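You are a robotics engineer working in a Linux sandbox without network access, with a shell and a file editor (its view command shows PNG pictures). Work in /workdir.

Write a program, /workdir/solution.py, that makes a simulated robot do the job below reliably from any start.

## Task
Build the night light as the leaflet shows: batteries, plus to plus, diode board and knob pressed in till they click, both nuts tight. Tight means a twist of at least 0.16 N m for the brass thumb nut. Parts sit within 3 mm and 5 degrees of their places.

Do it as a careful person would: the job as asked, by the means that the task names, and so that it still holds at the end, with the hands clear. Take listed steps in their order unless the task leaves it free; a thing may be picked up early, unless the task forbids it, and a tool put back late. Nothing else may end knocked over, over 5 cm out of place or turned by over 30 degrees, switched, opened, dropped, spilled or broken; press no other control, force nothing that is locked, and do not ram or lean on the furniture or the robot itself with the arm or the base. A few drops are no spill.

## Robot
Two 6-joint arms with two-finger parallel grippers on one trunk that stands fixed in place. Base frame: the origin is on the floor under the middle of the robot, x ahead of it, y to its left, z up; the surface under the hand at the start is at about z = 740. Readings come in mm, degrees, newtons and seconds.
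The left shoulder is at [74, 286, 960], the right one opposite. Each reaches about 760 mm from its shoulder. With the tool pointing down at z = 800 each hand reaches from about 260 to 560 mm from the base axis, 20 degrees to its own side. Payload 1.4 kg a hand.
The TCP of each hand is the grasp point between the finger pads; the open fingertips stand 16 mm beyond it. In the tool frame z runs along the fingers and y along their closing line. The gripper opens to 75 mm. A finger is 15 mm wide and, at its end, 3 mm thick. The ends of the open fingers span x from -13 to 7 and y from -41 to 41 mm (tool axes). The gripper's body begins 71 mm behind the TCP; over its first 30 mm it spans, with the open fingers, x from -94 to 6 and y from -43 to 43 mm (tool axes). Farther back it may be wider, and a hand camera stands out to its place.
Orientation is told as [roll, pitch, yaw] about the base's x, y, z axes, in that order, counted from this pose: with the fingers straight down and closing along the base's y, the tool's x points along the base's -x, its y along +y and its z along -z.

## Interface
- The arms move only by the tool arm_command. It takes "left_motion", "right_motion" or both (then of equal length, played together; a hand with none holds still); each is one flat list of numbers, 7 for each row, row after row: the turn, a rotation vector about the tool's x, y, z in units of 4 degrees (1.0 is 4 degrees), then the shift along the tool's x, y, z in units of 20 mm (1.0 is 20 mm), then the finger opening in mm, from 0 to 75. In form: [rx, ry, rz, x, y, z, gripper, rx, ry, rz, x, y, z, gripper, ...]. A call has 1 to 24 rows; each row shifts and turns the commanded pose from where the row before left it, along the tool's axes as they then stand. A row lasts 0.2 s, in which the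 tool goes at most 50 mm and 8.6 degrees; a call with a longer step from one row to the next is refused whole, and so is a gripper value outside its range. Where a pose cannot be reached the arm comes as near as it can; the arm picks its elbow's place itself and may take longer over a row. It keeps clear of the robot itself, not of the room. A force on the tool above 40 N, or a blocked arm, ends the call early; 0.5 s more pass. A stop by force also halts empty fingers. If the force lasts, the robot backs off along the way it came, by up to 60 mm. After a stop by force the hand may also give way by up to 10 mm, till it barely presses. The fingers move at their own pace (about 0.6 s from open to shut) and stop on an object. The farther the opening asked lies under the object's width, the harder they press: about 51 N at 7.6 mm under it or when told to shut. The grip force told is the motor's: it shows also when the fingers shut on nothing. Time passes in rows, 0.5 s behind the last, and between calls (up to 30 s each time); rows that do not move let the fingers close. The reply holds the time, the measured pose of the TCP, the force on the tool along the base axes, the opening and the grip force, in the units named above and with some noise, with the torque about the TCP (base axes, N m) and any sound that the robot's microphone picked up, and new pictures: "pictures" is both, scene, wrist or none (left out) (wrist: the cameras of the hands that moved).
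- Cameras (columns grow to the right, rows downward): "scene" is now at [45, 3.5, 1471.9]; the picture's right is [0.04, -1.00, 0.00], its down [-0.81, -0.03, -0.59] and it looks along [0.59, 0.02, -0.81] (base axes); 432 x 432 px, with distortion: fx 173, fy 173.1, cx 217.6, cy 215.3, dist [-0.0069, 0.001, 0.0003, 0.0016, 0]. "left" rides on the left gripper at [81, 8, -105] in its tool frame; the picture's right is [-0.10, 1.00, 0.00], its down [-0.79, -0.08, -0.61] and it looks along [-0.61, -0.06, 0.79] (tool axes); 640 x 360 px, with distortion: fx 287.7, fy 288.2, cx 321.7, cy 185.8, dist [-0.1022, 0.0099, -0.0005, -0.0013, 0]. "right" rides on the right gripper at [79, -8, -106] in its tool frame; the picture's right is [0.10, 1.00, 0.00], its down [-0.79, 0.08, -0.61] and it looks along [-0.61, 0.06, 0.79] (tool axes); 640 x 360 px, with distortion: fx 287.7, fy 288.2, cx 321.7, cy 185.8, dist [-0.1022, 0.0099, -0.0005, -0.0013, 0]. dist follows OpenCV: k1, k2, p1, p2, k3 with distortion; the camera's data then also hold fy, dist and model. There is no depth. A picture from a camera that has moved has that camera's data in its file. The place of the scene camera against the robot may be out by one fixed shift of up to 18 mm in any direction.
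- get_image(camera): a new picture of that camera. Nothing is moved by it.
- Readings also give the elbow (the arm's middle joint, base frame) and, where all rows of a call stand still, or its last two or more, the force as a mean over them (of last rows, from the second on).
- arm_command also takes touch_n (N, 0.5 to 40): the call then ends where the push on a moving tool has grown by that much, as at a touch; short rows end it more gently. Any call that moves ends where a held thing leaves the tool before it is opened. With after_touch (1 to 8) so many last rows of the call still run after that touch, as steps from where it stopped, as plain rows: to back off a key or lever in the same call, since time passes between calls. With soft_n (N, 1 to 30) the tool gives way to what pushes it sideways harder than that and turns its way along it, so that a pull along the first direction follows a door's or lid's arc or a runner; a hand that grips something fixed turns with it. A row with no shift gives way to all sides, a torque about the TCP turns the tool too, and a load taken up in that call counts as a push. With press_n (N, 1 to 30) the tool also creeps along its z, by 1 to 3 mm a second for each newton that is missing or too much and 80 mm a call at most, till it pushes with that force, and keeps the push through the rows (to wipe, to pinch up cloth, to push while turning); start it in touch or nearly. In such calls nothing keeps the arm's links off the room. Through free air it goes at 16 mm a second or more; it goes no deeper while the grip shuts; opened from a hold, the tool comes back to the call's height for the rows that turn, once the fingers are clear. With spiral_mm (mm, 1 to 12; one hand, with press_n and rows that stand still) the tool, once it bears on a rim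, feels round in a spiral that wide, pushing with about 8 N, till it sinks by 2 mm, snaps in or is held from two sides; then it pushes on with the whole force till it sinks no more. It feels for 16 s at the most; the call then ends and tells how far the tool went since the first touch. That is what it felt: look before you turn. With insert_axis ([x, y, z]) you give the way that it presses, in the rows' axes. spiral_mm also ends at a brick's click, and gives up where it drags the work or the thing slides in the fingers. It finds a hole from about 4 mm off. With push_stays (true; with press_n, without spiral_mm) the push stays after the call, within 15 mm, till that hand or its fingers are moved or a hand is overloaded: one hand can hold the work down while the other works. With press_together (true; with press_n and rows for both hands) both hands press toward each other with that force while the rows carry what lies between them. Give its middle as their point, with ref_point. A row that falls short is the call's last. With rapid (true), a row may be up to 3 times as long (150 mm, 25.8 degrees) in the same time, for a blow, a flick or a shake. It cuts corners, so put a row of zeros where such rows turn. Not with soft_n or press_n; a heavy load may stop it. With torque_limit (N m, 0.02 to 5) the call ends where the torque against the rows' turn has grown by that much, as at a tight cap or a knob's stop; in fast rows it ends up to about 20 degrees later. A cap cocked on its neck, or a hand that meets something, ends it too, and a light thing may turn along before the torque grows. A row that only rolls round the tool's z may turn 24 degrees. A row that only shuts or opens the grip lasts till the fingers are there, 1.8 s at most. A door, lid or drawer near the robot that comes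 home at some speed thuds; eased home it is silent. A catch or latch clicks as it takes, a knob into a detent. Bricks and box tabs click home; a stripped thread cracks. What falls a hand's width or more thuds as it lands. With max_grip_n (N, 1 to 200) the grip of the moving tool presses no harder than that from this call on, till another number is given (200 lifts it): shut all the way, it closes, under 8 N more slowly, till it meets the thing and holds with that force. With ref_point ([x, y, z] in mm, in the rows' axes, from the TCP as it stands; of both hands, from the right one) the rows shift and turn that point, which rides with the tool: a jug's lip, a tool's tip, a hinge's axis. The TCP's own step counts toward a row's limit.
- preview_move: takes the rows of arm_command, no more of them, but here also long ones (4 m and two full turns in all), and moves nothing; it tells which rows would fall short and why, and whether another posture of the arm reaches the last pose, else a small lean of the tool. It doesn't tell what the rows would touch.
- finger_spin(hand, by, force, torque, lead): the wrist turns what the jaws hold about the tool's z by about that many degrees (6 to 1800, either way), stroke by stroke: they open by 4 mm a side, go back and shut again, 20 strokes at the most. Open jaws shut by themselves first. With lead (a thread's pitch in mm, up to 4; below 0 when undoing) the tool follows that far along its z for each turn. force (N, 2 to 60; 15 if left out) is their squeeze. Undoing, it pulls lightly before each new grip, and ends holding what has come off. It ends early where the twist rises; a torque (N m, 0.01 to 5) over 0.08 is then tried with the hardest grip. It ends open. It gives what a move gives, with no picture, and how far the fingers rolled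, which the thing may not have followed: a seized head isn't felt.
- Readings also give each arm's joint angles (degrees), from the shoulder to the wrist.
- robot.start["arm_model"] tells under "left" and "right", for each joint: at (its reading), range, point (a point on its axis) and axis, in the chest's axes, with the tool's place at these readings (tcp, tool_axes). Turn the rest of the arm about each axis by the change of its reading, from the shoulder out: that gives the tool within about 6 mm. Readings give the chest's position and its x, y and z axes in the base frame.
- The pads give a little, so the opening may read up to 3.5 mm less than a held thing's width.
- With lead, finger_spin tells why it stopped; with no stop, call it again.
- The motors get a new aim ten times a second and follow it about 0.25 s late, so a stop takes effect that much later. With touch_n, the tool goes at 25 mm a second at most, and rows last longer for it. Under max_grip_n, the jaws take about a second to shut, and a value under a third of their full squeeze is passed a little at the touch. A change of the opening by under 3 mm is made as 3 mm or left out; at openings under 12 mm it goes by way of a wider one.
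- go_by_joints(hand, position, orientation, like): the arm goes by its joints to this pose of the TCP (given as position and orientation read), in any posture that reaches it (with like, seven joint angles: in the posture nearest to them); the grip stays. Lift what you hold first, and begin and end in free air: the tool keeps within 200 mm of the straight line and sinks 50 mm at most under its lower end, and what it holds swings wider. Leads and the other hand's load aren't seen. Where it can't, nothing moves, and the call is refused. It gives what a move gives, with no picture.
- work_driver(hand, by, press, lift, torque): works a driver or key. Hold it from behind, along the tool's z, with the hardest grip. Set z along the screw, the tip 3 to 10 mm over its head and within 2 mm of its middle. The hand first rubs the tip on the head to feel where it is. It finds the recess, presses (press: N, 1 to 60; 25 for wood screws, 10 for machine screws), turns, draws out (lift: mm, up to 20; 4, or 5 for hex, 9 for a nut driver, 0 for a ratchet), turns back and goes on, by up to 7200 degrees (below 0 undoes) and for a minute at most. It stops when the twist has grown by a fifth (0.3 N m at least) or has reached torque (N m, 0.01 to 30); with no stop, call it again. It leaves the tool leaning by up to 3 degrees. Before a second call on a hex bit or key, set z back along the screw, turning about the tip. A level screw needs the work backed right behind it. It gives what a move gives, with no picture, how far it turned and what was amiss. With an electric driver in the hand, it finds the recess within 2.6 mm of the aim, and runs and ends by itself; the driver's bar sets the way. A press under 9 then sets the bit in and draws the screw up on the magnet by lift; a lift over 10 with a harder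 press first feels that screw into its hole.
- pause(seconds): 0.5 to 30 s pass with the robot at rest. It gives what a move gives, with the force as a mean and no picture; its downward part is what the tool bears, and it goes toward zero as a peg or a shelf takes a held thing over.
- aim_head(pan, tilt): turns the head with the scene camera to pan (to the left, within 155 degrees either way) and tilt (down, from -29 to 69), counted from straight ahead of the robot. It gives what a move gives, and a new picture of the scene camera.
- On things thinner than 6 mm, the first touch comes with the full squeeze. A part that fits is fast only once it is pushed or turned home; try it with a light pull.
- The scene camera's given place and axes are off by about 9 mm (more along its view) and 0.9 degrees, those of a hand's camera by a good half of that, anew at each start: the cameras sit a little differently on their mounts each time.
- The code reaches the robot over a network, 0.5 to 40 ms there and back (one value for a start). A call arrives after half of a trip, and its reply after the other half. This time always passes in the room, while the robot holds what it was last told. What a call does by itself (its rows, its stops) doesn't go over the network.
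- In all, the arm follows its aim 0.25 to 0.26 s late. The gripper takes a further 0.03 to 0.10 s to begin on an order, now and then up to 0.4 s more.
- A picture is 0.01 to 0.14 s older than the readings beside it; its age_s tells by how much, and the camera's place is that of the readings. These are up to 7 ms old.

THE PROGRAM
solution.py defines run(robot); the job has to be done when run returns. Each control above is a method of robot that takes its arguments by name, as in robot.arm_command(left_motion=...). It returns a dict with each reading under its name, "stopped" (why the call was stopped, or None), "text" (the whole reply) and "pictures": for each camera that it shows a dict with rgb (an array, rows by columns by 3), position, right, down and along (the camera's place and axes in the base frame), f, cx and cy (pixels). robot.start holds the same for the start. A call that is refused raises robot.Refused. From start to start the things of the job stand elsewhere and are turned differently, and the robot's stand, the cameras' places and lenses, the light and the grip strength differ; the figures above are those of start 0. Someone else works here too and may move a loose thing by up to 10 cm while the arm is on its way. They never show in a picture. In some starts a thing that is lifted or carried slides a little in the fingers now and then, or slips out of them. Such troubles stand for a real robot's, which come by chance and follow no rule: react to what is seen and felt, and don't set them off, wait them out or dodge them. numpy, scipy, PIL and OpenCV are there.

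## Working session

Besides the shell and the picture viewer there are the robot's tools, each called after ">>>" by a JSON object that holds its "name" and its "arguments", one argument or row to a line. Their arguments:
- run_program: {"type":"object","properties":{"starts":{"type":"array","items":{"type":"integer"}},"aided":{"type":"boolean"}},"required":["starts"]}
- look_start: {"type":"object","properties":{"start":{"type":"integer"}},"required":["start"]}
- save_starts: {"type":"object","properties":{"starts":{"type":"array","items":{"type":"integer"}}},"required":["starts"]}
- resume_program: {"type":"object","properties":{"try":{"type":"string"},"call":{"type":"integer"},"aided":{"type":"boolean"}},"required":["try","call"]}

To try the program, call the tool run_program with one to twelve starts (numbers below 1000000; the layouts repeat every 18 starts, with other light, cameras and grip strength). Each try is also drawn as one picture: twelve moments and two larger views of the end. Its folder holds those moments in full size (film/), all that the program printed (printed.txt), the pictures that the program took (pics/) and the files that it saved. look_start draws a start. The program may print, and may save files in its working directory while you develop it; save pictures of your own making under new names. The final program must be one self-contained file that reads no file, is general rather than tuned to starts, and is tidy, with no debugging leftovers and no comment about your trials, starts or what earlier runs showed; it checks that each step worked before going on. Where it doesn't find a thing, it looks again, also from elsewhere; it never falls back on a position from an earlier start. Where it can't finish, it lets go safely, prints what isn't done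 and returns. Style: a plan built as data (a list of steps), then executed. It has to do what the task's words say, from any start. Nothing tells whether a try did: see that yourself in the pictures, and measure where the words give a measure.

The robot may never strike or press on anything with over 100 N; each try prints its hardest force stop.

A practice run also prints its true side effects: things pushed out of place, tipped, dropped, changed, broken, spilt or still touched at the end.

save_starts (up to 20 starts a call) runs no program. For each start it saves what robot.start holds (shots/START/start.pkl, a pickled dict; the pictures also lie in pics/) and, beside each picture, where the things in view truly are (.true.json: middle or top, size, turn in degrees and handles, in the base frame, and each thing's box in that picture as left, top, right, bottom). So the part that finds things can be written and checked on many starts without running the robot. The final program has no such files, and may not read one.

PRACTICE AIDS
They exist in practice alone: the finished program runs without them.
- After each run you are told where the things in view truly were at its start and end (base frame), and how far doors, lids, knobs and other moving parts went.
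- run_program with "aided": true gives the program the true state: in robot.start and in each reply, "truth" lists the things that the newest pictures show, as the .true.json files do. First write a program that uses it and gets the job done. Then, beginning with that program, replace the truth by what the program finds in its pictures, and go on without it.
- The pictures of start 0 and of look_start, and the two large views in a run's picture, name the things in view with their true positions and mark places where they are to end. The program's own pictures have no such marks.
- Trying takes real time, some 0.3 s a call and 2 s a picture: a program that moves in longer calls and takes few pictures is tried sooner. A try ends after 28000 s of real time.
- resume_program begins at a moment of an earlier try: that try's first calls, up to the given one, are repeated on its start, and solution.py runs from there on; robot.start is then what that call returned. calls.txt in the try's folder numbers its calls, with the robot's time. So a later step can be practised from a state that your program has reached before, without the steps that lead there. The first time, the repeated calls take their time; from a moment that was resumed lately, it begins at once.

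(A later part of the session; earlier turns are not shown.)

```bash
cd /workdir && ls && wc -l src/* && cat tools/build.sh
```

```text
__pycache__
fits
pics
runs
shots
solution.py
src
start0
tools
view
   206 src/m1_geometry.py
   144 src/m2_shapes.py
   144 src/m3_parts.py
   445 src/m4_belief.py
   143 src/m5_arm.py
   311 src/m6_planner.py
   226 src/m7_search.py
   315 src/m8_job.py
   434 src/m9_plan.py
    66 src/z_debug.py
  2434 total
#!/bin/bash
# build.sh dev|final
cd /workdir
if [ "$1" = final ]; then cat src/m[1-9]*.py | grep -v '# dbg$' > solution.py; else cat src/m[1-9]*.py src/z_debug.py > solution.py; fi
python3 -m py_compile solution.py && wc -l solution.py
```

```bash
cd /workdir && cat src/m1*.py src/m2*.py src/m3*.py
```

```text
"""Builds the night light kit with two soft arms and their wrist cameras.

Lengths are in millimetres, angles in degrees, forces in newtons. Poses are 4x4
matrices, twists are [shift, turn]. One Kalman filter holds the errors of both
arms and cameras and the poses of all things; it is fed by fitting edge models
to the pictures. The job itself is the list PLAN at the end of the file.
"""
import contextlib
import functools
import itertools
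from typing import Callable, NamedTuple

import cv2
import numpy as np
from scipy.optimize import linprog

RAD = np.pi / 180
TABLE_Z = 740.0
UP = np.array([0.0, 0.0, 1.0])


class Trouble(Exception):
    """A step did not work out; lost is a thing that has to be looked for anew."""

    def __init__(self, message, lost=None):
        super().__init__(message)
        self.lost = lost


# ---------------------------------------------------------------- geometry

def pose(shift=(0, 0, 0), turn=(0, 0, 0)):
    T = np.eye(4)
    T[:3, :3] = cv2.Rodrigues(np.asarray(turn, float) * RAD)[0]
    T[:3, 3] = shift
    return T


def rx(angle):
    return pose(turn=(angle, 0, 0))


def ry(angle):
    return pose(turn=(0, angle, 0))


def rz(angle):
    return pose(turn=(0, 0, angle))


def at(x=0.0, y=0.0, z=0.0, yaw=0.0):
    return pose((x, y, z), (0, 0, yaw))


def from_twist(twist):
    return pose(twist[:3], twist[3:6])


def to_twist(T):
    return np.r_[T[:3, 3], cv2.Rodrigues(np.ascontiguousarray(T[:3, :3]))[0].ravel() / RAD]


def inverse(T):
    out = np.eye(4)
    out[:3, :3] = T[:3, :3].T
    out[:3, 3] = -T[:3, :3].T @ T[:3, 3]
    return out


def moved(T, points):
    return np.asarray(points, float) @ T[:3, :3].T + T[:3, 3]


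def shifted(T, shift):
    out = T.copy()
    out[..., :3, 3] += shift
    return out


def adjoint(T):
    """Carries a twist from the frame T into the frame that T is given in."""
    out = np.zeros((6, 6))
    out[:3, :3] = out[3:, 3:] = T[:3, :3]
    out[:3, 3:] = RAD * np.cross(T[:3, 3], T[:3, :3].T).T
    return out


def yaw_of(T):
    return np.arctan2(T[1, 0], T[0, 0]) / RAD


def tilt_of(T):
    return np.arccos(np.clip(T[2, 2], -1, 1)) / RAD


def wrapped(angle):
    return (angle + 180) % 360 - 180


def unit(v):
    v = np.asarray(v, float)
    return v / (np.linalg.norm(v, axis=-1, keepdims=True) + 1e-12)


# -------------------------------------------------------------- kinematics

DOWN = ry(180)
WRIST_TO_TCP = np.array([44.0, 0.0, 166.3])
FLANGE_TO_TOOL = DOWN @ pose(WRIST_TO_TCP)
UPPER_ARM, FOREARM, FOREARM_BEND, WRIST_LINK = 264.0, np.hypot(245, 60), np.arctan2(60, 245), 74.0
JOINT_LOW = np.array([-140.0, -22, 20, -86, 10, -116])
JOINT_HIGH = np.array([160.0, 112, 168, 86, 170, 116])
STAND_FRONT, STAND_TOP = 167.0, 866.0
HAND_CORNERS = np.array([(x, way * y, z) for way in (1, -1) for x, y, z in (
    (7, 45, 16), (7, 52, -45), (-15, 45, 0), (-35, 48, -20), (-55, 52, -35), (-75, 52, -44), (-98, 52, -48),
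    (66, 22, -88), (96, 22, -88), (96, 22, -122))], float)
STIFFNESS = np.array([80.0, 80, 80, 10, 10, 10]) * RAD


def shoulder(sign):
    return np.array([60.0, 300.0 * sign, 960.0])


def read_pose(reply, side):
    roll, pitch, yaw = reply[side + "_orientation"]
    return pose(reply[side + "_position"]) @ rz(yaw) @ ry(pitch) @ rx(roll) @ DOWN


def pose_reading(T):
    """The position and the orientation that a tool pose reads as."""
    R = T @ DOWN
    angles = np.array([np.arctan2(R[2, 1], R[2, 2]), -np.arcsin(R[2, 0]), np.arctan2(R[1, 0], R[0, 0])]) / RAD
    return {"position": T[:3, 3].tolist(), "orientation": angles.tolist()}


def hinge(shift, axis, angle):
    """Poses that shift and then turn about a coordinate axis, for angles of any shape."""
    T = np.zeros(np.shape(angle) + (4, 4)) + np.eye(4)
    i, j = (axis + 1) % 3, (axis + 2) % 3
    T[..., i, i] = T[..., j, j] = np.cos(angle * RAD)
    T[..., j, i], T[..., i, j], T[..., :3, 3] = np.sin(angle * RAD), -np.sin(angle * RAD), shift
    return T


def chain(sign, q):
    """The tool's pose, and a point and the axis of each joint, for joint angles of any leading shape."""
    links = ((shoulder(sign), 2, -sign, 0), ((20, 0, 0), 1, 1, 0), ((0, 0, UPPER_ARM), 1, 1, 90),
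             ((245, 0, 60), 1, 1, 90), ((0, 0, -WRIST_LINK), 0, sign, 90), ((0, 0, 0), 2, sign, 0))
    T, points, axes = np.eye(4), [], []
    for angle, (shift, axis, way, zero) in zip(np.moveaxis(q, -1, 0), links):
        T = T @ hinge(shift, axis, way * (angle - zero))
        points.append(T[..., :3, 3])
        axes.append(way * T[..., :3, axis])
    return T @ FLANGE_TO_TOOL, np.stack(points, -2), np.stack(axes, -2)


def joints_for(sign, T):
    """Joint angles for tool poses of any leading shape; NaN where out of reach."""
    R = T[..., :3, :3]
    w = T[..., :3, 3] - R @ WRIST_TO_TCP - shoulder(sign)
    swing = np.arctan2(w[..., 1], w[..., 0])
    c, s = np.cos(swing)[..., None], np.sin(swing)[..., None]
    M = R @ DOWN[:3, :3]
    ahead, across = c * M[..., 0, :] + s * M[..., 1, :], c * M[..., 1, :] - s * M[..., 0, :]
    pitch = np.arctan2(ahead[..., 2], M[..., 2, 2])
    lean = np.arcsin(np.clip(-across[..., 2], -1, 1))
    roll = np.arctan2(across[..., 0], across[..., 1])
    out = np.hypot(w[..., 0], w[..., 1]) + WRIST_LINK * np.sin(pitch) - 20
    up = w[..., 2] + WRIST_LINK * np.cos(pitch)
    cosine = (out ** 2 + up ** 2 - UPPER_ARM ** 2 - FOREARM ** 2) / (2 * UPPER_ARM * FOREARM)
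    bend = np.where(abs(cosine) < 1, np.arccos(np.clip(cosine, -1, 1)), np.nan)
    q2 = np.arctan2(out, up) - np.arctan2(FOREARM * np.sin(bend), UPPER_ARM + FOREARM * np.cos(bend))
    q3 = bend + FOREARM_BEND
    return np.stack([-sign * swing, q2, q3, pitch + np.pi - q2 - q3,
                     np.pi / 2 + sign * lean, sign * roll], -1) / RAD


def read_motors(reply, side, sign):
    """The joint angles that agree best with both the rounded angles and the rounded pose of a reply."""
    q = np.delete(reply[side + "_joint angles"], 2)
    (tool, points, axes), T = chain(sign, q), read_pose(reply, side)
    J = np.c_[RAD * np.cross(axes, tool[:3, 3] - points), axes]
    miss = np.r_[(T - tool)[:3, 3], to_twist(T @ inverse(tool))[3:]]
    return q + np.linalg.solve(J @ J.T + np.eye(6), J @ miss)


def joint_room(q):
    """Degrees left to the nearest joint limit."""
    return np.nan_to_num(np.minimum(q - JOINT_LOW, JOINT_HIGH - q), nan=-99).min(-1)


def stand_gap(sign, q, sink=0.0):
    """How far the hand stays from the robot's own stand, even if it is sent lower by sink."""
    tool = chain(sign, q)[0]
    corners = HAND_CORNERS @ np.swapaxes(tool[..., :3, :3], -1, -2) + tool[..., None, :3, 3]
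    return np.maximum(corners[..., 0] - STAND_FRONT, corners[..., 2] - sink - STAND_TOP).min(-1)


def weight_torques(sign, q):
    """Roughly the torques (N m) that the arm's own weight puts on joints 2 to 5."""
    tool, points, axes = chain(sign, q)
    masses = ((1.0, moved(tool, (-44, 0, -110)), 5), (0.8, points[3], 3), (1.2, points[2], 2))
    out = np.zeros(6)
    for mass, centre, last in masses:
        out[:last] += (axes * np.cross(centre - points, (0, 0, -9.8e-3 * mass))).sum(1)[:last]
    return out[1:5]


# ------------------------------------------------------------- edge models
# A shape gives the edges that show from an eye point, one row for each sample:
# position, tangent, outward direction, and the colour in which the inside is
# richer than the outside.

DARK, LIGHT, GREY = (-1, -1, -1), (1, 1, 1), (-1, -0.3, 0.3)
WHITE, WOOD, WALNUT = (0, 0.3, 1), (1, 1, 0.5), (1, 0.2, -0.6)
YELLOW, BRASS, ORANGE = (0.6, 0.5, -1), (0.25, 0.1, -1), (0.6, -0.1, -1)
BLUE, GREEN = (-1, -0.4, 0.8), (-1, 0.5, -0.6)


def rounded(half_x, half_y, radius=0.0, centre=(0, 0), step=3.0):
    """Points and outward normals along a rectangle with round corners."""
    points, normals = [], []
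    for normal, reach, half in (((1, 0), half_x, half_y), ((0, 1), half_y, half_x),
                                ((-1, 0), half_x, half_y), ((0, -1), half_y, half_x)):
        normal, along = np.array(normal, float), np.array([-normal[1], normal[0]], float)
        count = int(round(2 * (half - radius) / step))
        for s in (np.arange(count) + 0.5) / max(count, 1) * 2 - 1:
            points.append(normal * reach + along * s * (half - radius))
            normals.append(normal)
        count = max(3, int(round(radius * np.pi / 2 / step))) if radius else 0
        for angle in (np.arange(count) + 0.5) / max(count, 1) * np.pi / 2:
            out = normal * np.cos(angle) + along * np.sin(angle)
            points.append(normal * (reach - radius) + along * (half - radius) + out * radius)
            normals.append(out)
    return np.array(points) + centre, np.array(normals)


def circle(radius, centre=(0, 0), step=2.0):
    return rounded(radius, radius, radius, centre, step)


def polygon(corners, step=3.0):
    """Points and outward normals along an open, counter-clockwise chain of corners."""
    points, normals = [], []
    for a, b in zip(np.array(corners[:-1], float), np.array(corners[1:], float)):
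        count = max(1, int(np.linalg.norm(b - a) / step))
        for s in (np.arange(count) + 1) / (count + 1):
            points.append(a + (b - a) * s)
            normals.append(unit([b[1] - a[1], a[0] - b[0]]))
    return np.array(points), np.array(normals)


def stroke(half_x, half_y, centre, count=3):
    """Points and outward normals on the two sides of a stroke along y."""
    points = [(way * half_x, y) for way in (1, -1) for y in np.linspace(-half_y, half_y, count)]
    return np.array(points) + centre, np.sign(points) * (1, 0)


def inward(outline):
    return outline[0], -outline[1]


def flat_edges(outline, z, colour):
    points, normals = outline
    zero = np.zeros(len(points))
    return np.c_[points, zero + z, -normals[:, 1], normals[:, 0], zero, normals, zero,
                 np.tile(unit(colour), (len(points), 1))]


def mark(outline, z, colour):
    """An outline that shows whole on a top face."""
    edges = flat_edges(outline, z, colour)
    return lambda eye: edges


def prism(outline, bottom, top, colour):
    """The silhouette of an upright wall of one colour."""
    low, high = flat_edges(outline, bottom, colour), flat_edges(outline, top, colour)

    def seen(eye):
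        facing = (unit(eye - high[:, :3]) * high[:, 6:9]).sum(1)
        near, far = (low, high) if eye[2] > (bottom + top) / 2 else (high, low)
        return np.r_[near[facing > 0.06], far[facing < 0]]
    return seen


def brink(outline, z, colour, least=0.1):
    """The upper edge of a wall, where that wall shows."""
    edges = flat_edges(outline, z, colour)
    return lambda eye: edges[(unit(eye - edges[:, :3]) * edges[:, 6:9]).sum(1) > least]


def rod(start, end, radius, colour, step=2.0):
    """The two side lines of a cylinder."""
    start, end = np.array(start, float), np.array(end, float)
    axis, count = unit(end - start), max(2, int(np.linalg.norm(end - start) / step))
    spine = start + (end - start) * ((np.arange(count) + 0.5) / count)[:, None]

    def seen(eye):
        toward = eye - start - axis * ((eye - start) @ axis)
        sine = radius / max(np.linalg.norm(toward), radius * 1.01)
        sides = [unit(toward) * sine + np.cross(axis, unit(toward)) * way * np.sqrt(1 - sine ** 2)
                 for way in (1, -1)]
        return np.concatenate([np.c_[spine + out * radius, np.tile(np.r_[axis, out, unit(colour)], (count, 1))]
                               for out in sides])
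    return seen


def turned(T, shape):
    """A shape that is given in the frame T."""
    back = inverse(T)

    def seen(eye):
        e = shape(moved(back, eye))
        return np.c_[moved(T, e[:, :3]), e[:, 3:6] @ T[:3, :3].T, e[:, 6:9] @ T[:3, :3].T, e[:, 9:]]
    return seen


def box(x, y, z):
    return np.array([x, y, z], float).T


# The outer front edge and the inner back edge of a finger, from its tip on:
# tool x, distance from the pad's plane, tool z.
FINGER_FRONT = np.array([(6.7, 2.8, 15.8), (7.0, 7.4, -11.4), (8.6, 16.0, -36.5)])
FINGER_BACK = np.array([(-3.9, 0.2, 16.6), (-17.7, 0.2, 1.1), (-46.8, 2.0, -32.0)])


def finger_edges(opening):
    rows = []
    for way in (1, -1):
        def place(p):
            return np.array([p[0], way * (p[1] + opening / 2), p[2]])
        tip = [FINGER_FRONT[0] * (1, 0.35, 1), FINGER_FRONT[0] * (1, 0.65, 1)]
        lines = [(tip, (0, 0, 1), 3), (FINGER_FRONT[0:2], (0, way, 0), 12), (FINGER_FRONT[1:3], (0, way, 0), 16)]
        if opening > 28:
            lines += [(FINGER_BACK[0:2], (0, -way, 0), 12), (FINGER_BACK[1:3], (0, -way, 0), 12)]
        for (a, b), out, count in lines:
            a, b = place(a), place(b)
            rows += [np.r_[a + (b - a) * s, unit(b - a), out, unit(DARK)] for s in np.linspace(0.12, 0.88, count)]
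    return np.array(rows)


def finger_corners(opening, way):
    """Corners of the two convex pieces of a finger."""
    inner = FINGER_FRONT * (1, 0, 1)
    root = [(7, 30, -52), (7, 0, -52), (-90, 0, -48), (-90, 25, -48)]
    pieces = (np.r_[FINGER_FRONT[:2], inner[:2], FINGER_BACK[:2]],
              np.r_[FINGER_FRONT[1:], inner[1:], FINGER_BACK[1:], root])
    return [(piece + (0, opening / 2, 0)) * (1, way, 1) for piece in pieces]


# ------------------------------------------------------------------- parts
# Every part has its origin in the middle of its underside, with x along its
# length; a battery has it in its centre, with x toward the plus end.

FEET, BASE_WEIGHT = 3.0, 7.0
SLATE_TOP, DECK, LAYER = 7.75, 14.55, 10.0
POST_X, POST_TOP, SHAFT_X, SHAFT_TOP = 104.0, 52.0, -24.0, 55.0
SLOT_X, SLOT_PITCH = 40.0, 16.0
CLIP_X, CLIP_Y, CLIP_FLOOR = -62.0, 11.5, 18.2
RAIL_TOP = 16.0
PLATE, WINDOW = rounded(117, 29, 10.3), inward(rounded(92, 23.1))


class Kind:
    """What one sort of thing looks like, the boxes that it fills, and the axis about which it is round.

    If it is boxy, the boxes also tell which of its own edges it hides.
    """

    def __init__(self, name, shapes, solids, spins=None, boxy=True):
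        self.name, self.shapes, self.solids, self.spins = name, shapes, np.array(solids), spins
        self.boxy = boxy and spins is None
        self.low, self.high = self.solids[:, 0].min(0), self.solids[:, 1].max(0)
        self.corners = np.array(list(itertools.product(*zip(self.low, self.high))))

    def edges(self, eye):
        return np.concatenate([shape(eye) for shape in self.shapes])


def post_holes():
    return [mark(circle(3.05, (x, 0), 1.5), LAYER, DARK) for x in (-POST_X, POST_X)]


def slots(z):
    return [mark(rounded(40, 1.95, 0, (SLOT_X, y), 2.5), z, DARK) for y in (-SLOT_PITCH, 0, SLOT_PITCH)]


def ring_solids(bottom, top):
    return ([box((-92, 92), ys, (bottom, top)) for ys in ((-29, -23), (23, 29))]
            + [box(xs, (-29, 29), (bottom, top)) for xs in ((-117, -92), (92, 117))])


def base_kind(layers):
    """The base with so many of its three layers on it."""
    top = DECK + layers * LAYER
    shapes = [prism(rounded(125, 45), -0.4, SLATE_TOP, DARK)]
    shapes += [mark(stroke(1.1, 1.6, (x, -37)), 8.5, LIGHT) for x in (-24, -13, -9, -4.1, 3.1, 9.5, 20.6, 24.6, 29.5)]
    shapes += [[mark(PLATE, top, WALNUT)],
               [mark(PLATE, top, WALNUT), brink(WINDOW, top, LIGHT)],
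               [prism(rim, top - LAYER, top, WHITE) for rim in (PLATE, WINDOW)],
               [mark(PLATE, top, WOOD), *slots(top), brink(PLATE, top - LAYER, DARK, 0.3), brink(PLATE, top - 2 * LAYER, LIGHT, 0.3)]][layers]
    solids = [box((-125, 125), (-45, 45), (-FEET, SLATE_TOP)), box((-28, -20), (-4, 4), (DECK, SHAFT_TOP)),
              box((-117, 117), (-29, 29), (SLATE_TOP, top if layers == 3 else DECK))]
    solids += [box((x - 3, x + 3), (-3, 3), (DECK, POST_TOP)) for x in (-POST_X, POST_X)]
    if layers < 3:
        shapes += [prism(rounded(6.5, 6.5, 0, (SHAFT_X - 0.4, 0), 2), DECK, 27.2, GREEN)]
        solids += [box((-31, -17), (-7, 7), (DECK, 27))]
        solids += [box((x - 1, x + 1), (y - 5, y + 5), (DECK, 28.5)) for x in (-89, -35) for y in (-CLIP_Y, CLIP_Y)]
        solids += [box((-66, -58), (y - 2, y + 2), (DECK, 30)) for y in (-20.5, -2.2, 2.2, 20.5)]
        solids += ring_solids(DECK, top) if layers else []
    for y in () if layers else (-CLIP_Y, CLIP_Y):
        shapes += [mark(rounded(3.9, 1.3, 0, (-79, y), 2), DECK, LIGHT), mark(stroke(1.2, 2.5, (-45, y + 0.6), 2), DECK, LIGHT),
                   mark(stroke(3.5, 0.3, (-45, y + 0.6), 2), DECK, LIGHT), prism(stroke(8, 5, (CLIP_X, y), 5), DECK, CLIP_FLOOR, GREY)]
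    return Kind("base", shapes, solids)


def frame_kind(name, whole, face=None):
    shapes = [prism(rim, 0, LAYER, whole) for rim in (PLATE, WINDOW)] + [brink(rim, LAYER, face) for rim in (PLATE, WINDOW) if face]
    return Kind(name, shapes + post_holes(), ring_solids(0, LAYER))


def top_kind():
    shapes = [mark(PLATE, LAYER, WOOD), mark(circle(4.3, (SHAFT_X, 0), 1.5), LAYER, DARK)]
    return Kind("top plate", shapes + slots(LAYER) + post_holes(), [box((-117, 117), (-29, 29), (0, LAYER))])


def diode_kind():
    lamps = [mark(rounded(2.2, 2.2, 0, (x, y), 4), 10.6, YELLOW) for x in (-32, -16, 0, 16, 32) for y in (-16, 0, 16)]
    return Kind("diode board", lamps + [mark(rounded(48, 21, 3.5), 10, WHITE)], [box((-48, 48), (-21, 21), (0, 10))])


def battery_kind():
    lying = ry(90)

    def rim(x, colour, way, on_skyline):
        """The arc of the mantle at x, with the colour on its side against the way."""
        ring = flat_edges(circle(7, step=1.5), 0, colour)
        radial = ring[:, 6:9] @ lying[:3, :3].T
        edges = np.c_[radial * 6.75 + (x, 0, 0), np.cross((1, 0, 0), radial), np.tile((way, 0, 0), (len(ring), 1)), ring[:, 9:]]

        def seen(eye):
            facing = (unit(eye - edges[:, :3]) * radial).sum(1)
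            if on_skyline and (eye[0] - x) * way > 0:
                return np.c_[edges[:, :6], radial, edges[:, 9:]][facing < -0.35]
            return edges[facing > 0.35]
        return seen
    shapes = [rod((-24, 0, 0), (8, 0, 0), 6.85, BLUE), rod((11, 0, 0), (23, 0, 0), 7.2, WHITE),
              rim(-25, BLUE, -1, True), rim(9.7, BLUE, 1, False), rim(23.8, WHITE, 1, True)]
    return Kind("battery", shapes, [box((-25, 25), (-7, 7), (-7, 7))], spins=0)


def round_kind(name, radius, bottom, top, colour):
    shapes = [prism(circle(radius, step=1.0), bottom, top, colour), rod((0, 0, bottom + 1), (0, 0, top - 1), radius + 0.1, colour)]
    return Kind(name, shapes, [box((-radius, radius), (-radius, radius), (0, 14))], spins=2)


def pane_kind(name, colour, half_outline):
    """A pane stands in its x-z plane; the outline runs up its +x side from the shoulder."""
    corners = [(0, 0), (39, 0), (39, 18), *half_outline]
    faces = turned(rx(90), prism(polygon(corners + [(-x, z) for x, z in corners[-2::-1]]), -2, 2, colour))
    ends, rim = flat_edges(stroke(46, 1.2, (0, 0), 4), 18, colour), polygon(half_outline, 1)[0]

    def seen(eye):
        edges = np.r_[faces(eye), ends]
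        x, y, z = (edges[:, :3] + np.multiply.outer(np.arange(1, 90, 2), unit(eye - edges[:, :3]))).T
        return edges[~((abs(y) < 1.9) & (z < np.interp(abs(x), *np.transpose(half_outline[:0:-1]), right=0) - 0.5)).any(1)]
    levels = np.r_[18, np.linspace(half_outline[1][1], half_outline[-1][1], 7)]
    slabs = [(rim[rim[:, 1] > low + 2, 0].max(), (low, high)) for low, high in itertools.pairwise(levels)]
    return Kind(name, [seen], [box((-half, half), (-2, 2), zs) for half, zs in [(39, (0, 18)), *slabs]], boxy=False)


STAGES = [base_kind(layers) for layers in range(4)]
BASE, TOP, DIODE, BATTERY = STAGES[0], top_kind(), diode_kind(), battery_kind()
WALNUT_FRAME = frame_kind("walnut frame", DARK, LIGHT)
WHITE_FRAME = frame_kind("white frame", WHITE)
LAYERS = [WALNUT_FRAME, WHITE_FRAME, TOP]
NUT = round_kind("nut", 11.55, 3.7, 13.4, BRASS)
KNOB = round_kind("knob", 9.65, -0.6, 13.1, DARK)
SUN = [(27 * np.cos(a * RAD), 32 + 27 * np.sin(a * RAD)) for a in range(0, 91, 10)]
ORANGE_PANE = pane_kind("orange pane", ORANGE, [(46, 18), (46, 31)] + SUN)
GREEN_PANE = pane_kind("green pane", GREEN, [(46, 18), (46, 46.5), (33, 78), (21, 52), (0, 94)])
BLUE_PANE = pane_kind("blue pane", BLUE, [(46, 18), (46, 82), (32, 104), (22, 94), (0, 128)])
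PANES = [ORANGE_PANE, GREEN_PANE, BLUE_PANE]
PANE_BOARD = Kind("pane board",
                  [mark(polygon([(-135, -8), (-135, -122)], 4), 6, WALNUT), mark(polygon([(-127, -130), (127, -130)], 4), 6, WALNUT),
                   mark(polygon([(135, -122), (135, -8)], 4), 6, WALNUT), mark(polygon([(135, 8), (135, 122)], 4), 20, WALNUT),
                   mark(polygon([(127, 130), (-127, 130)], 4), 20, WALNUT), mark(polygon([(-135, 122), (-135, 8)], 4), 20, WALNUT),
                   brink(polygon([(-127, 0), (127, 0)], 4), 20, LIGHT)],
                  [box((-135, 135), (-130, 130), (0, 6)), box((-135, 135), (0, 130), (0, 20))]
                  + [box((-99, -79), (y - 1.5, y + 1.5), (0, 10)) for y in (-40, -60, -90, -110)])
FRAME_BOARD = Kind("frame board", [mark(rounded(135, 130, 8, step=4), 6, WALNUT)],
                   [box((-135, 135), (-130, 130), (0, 6))] + [box((x - 5, x + 5), (-126, 126), (0, RAIL_TOP)) for x in (-96, 96)])
```

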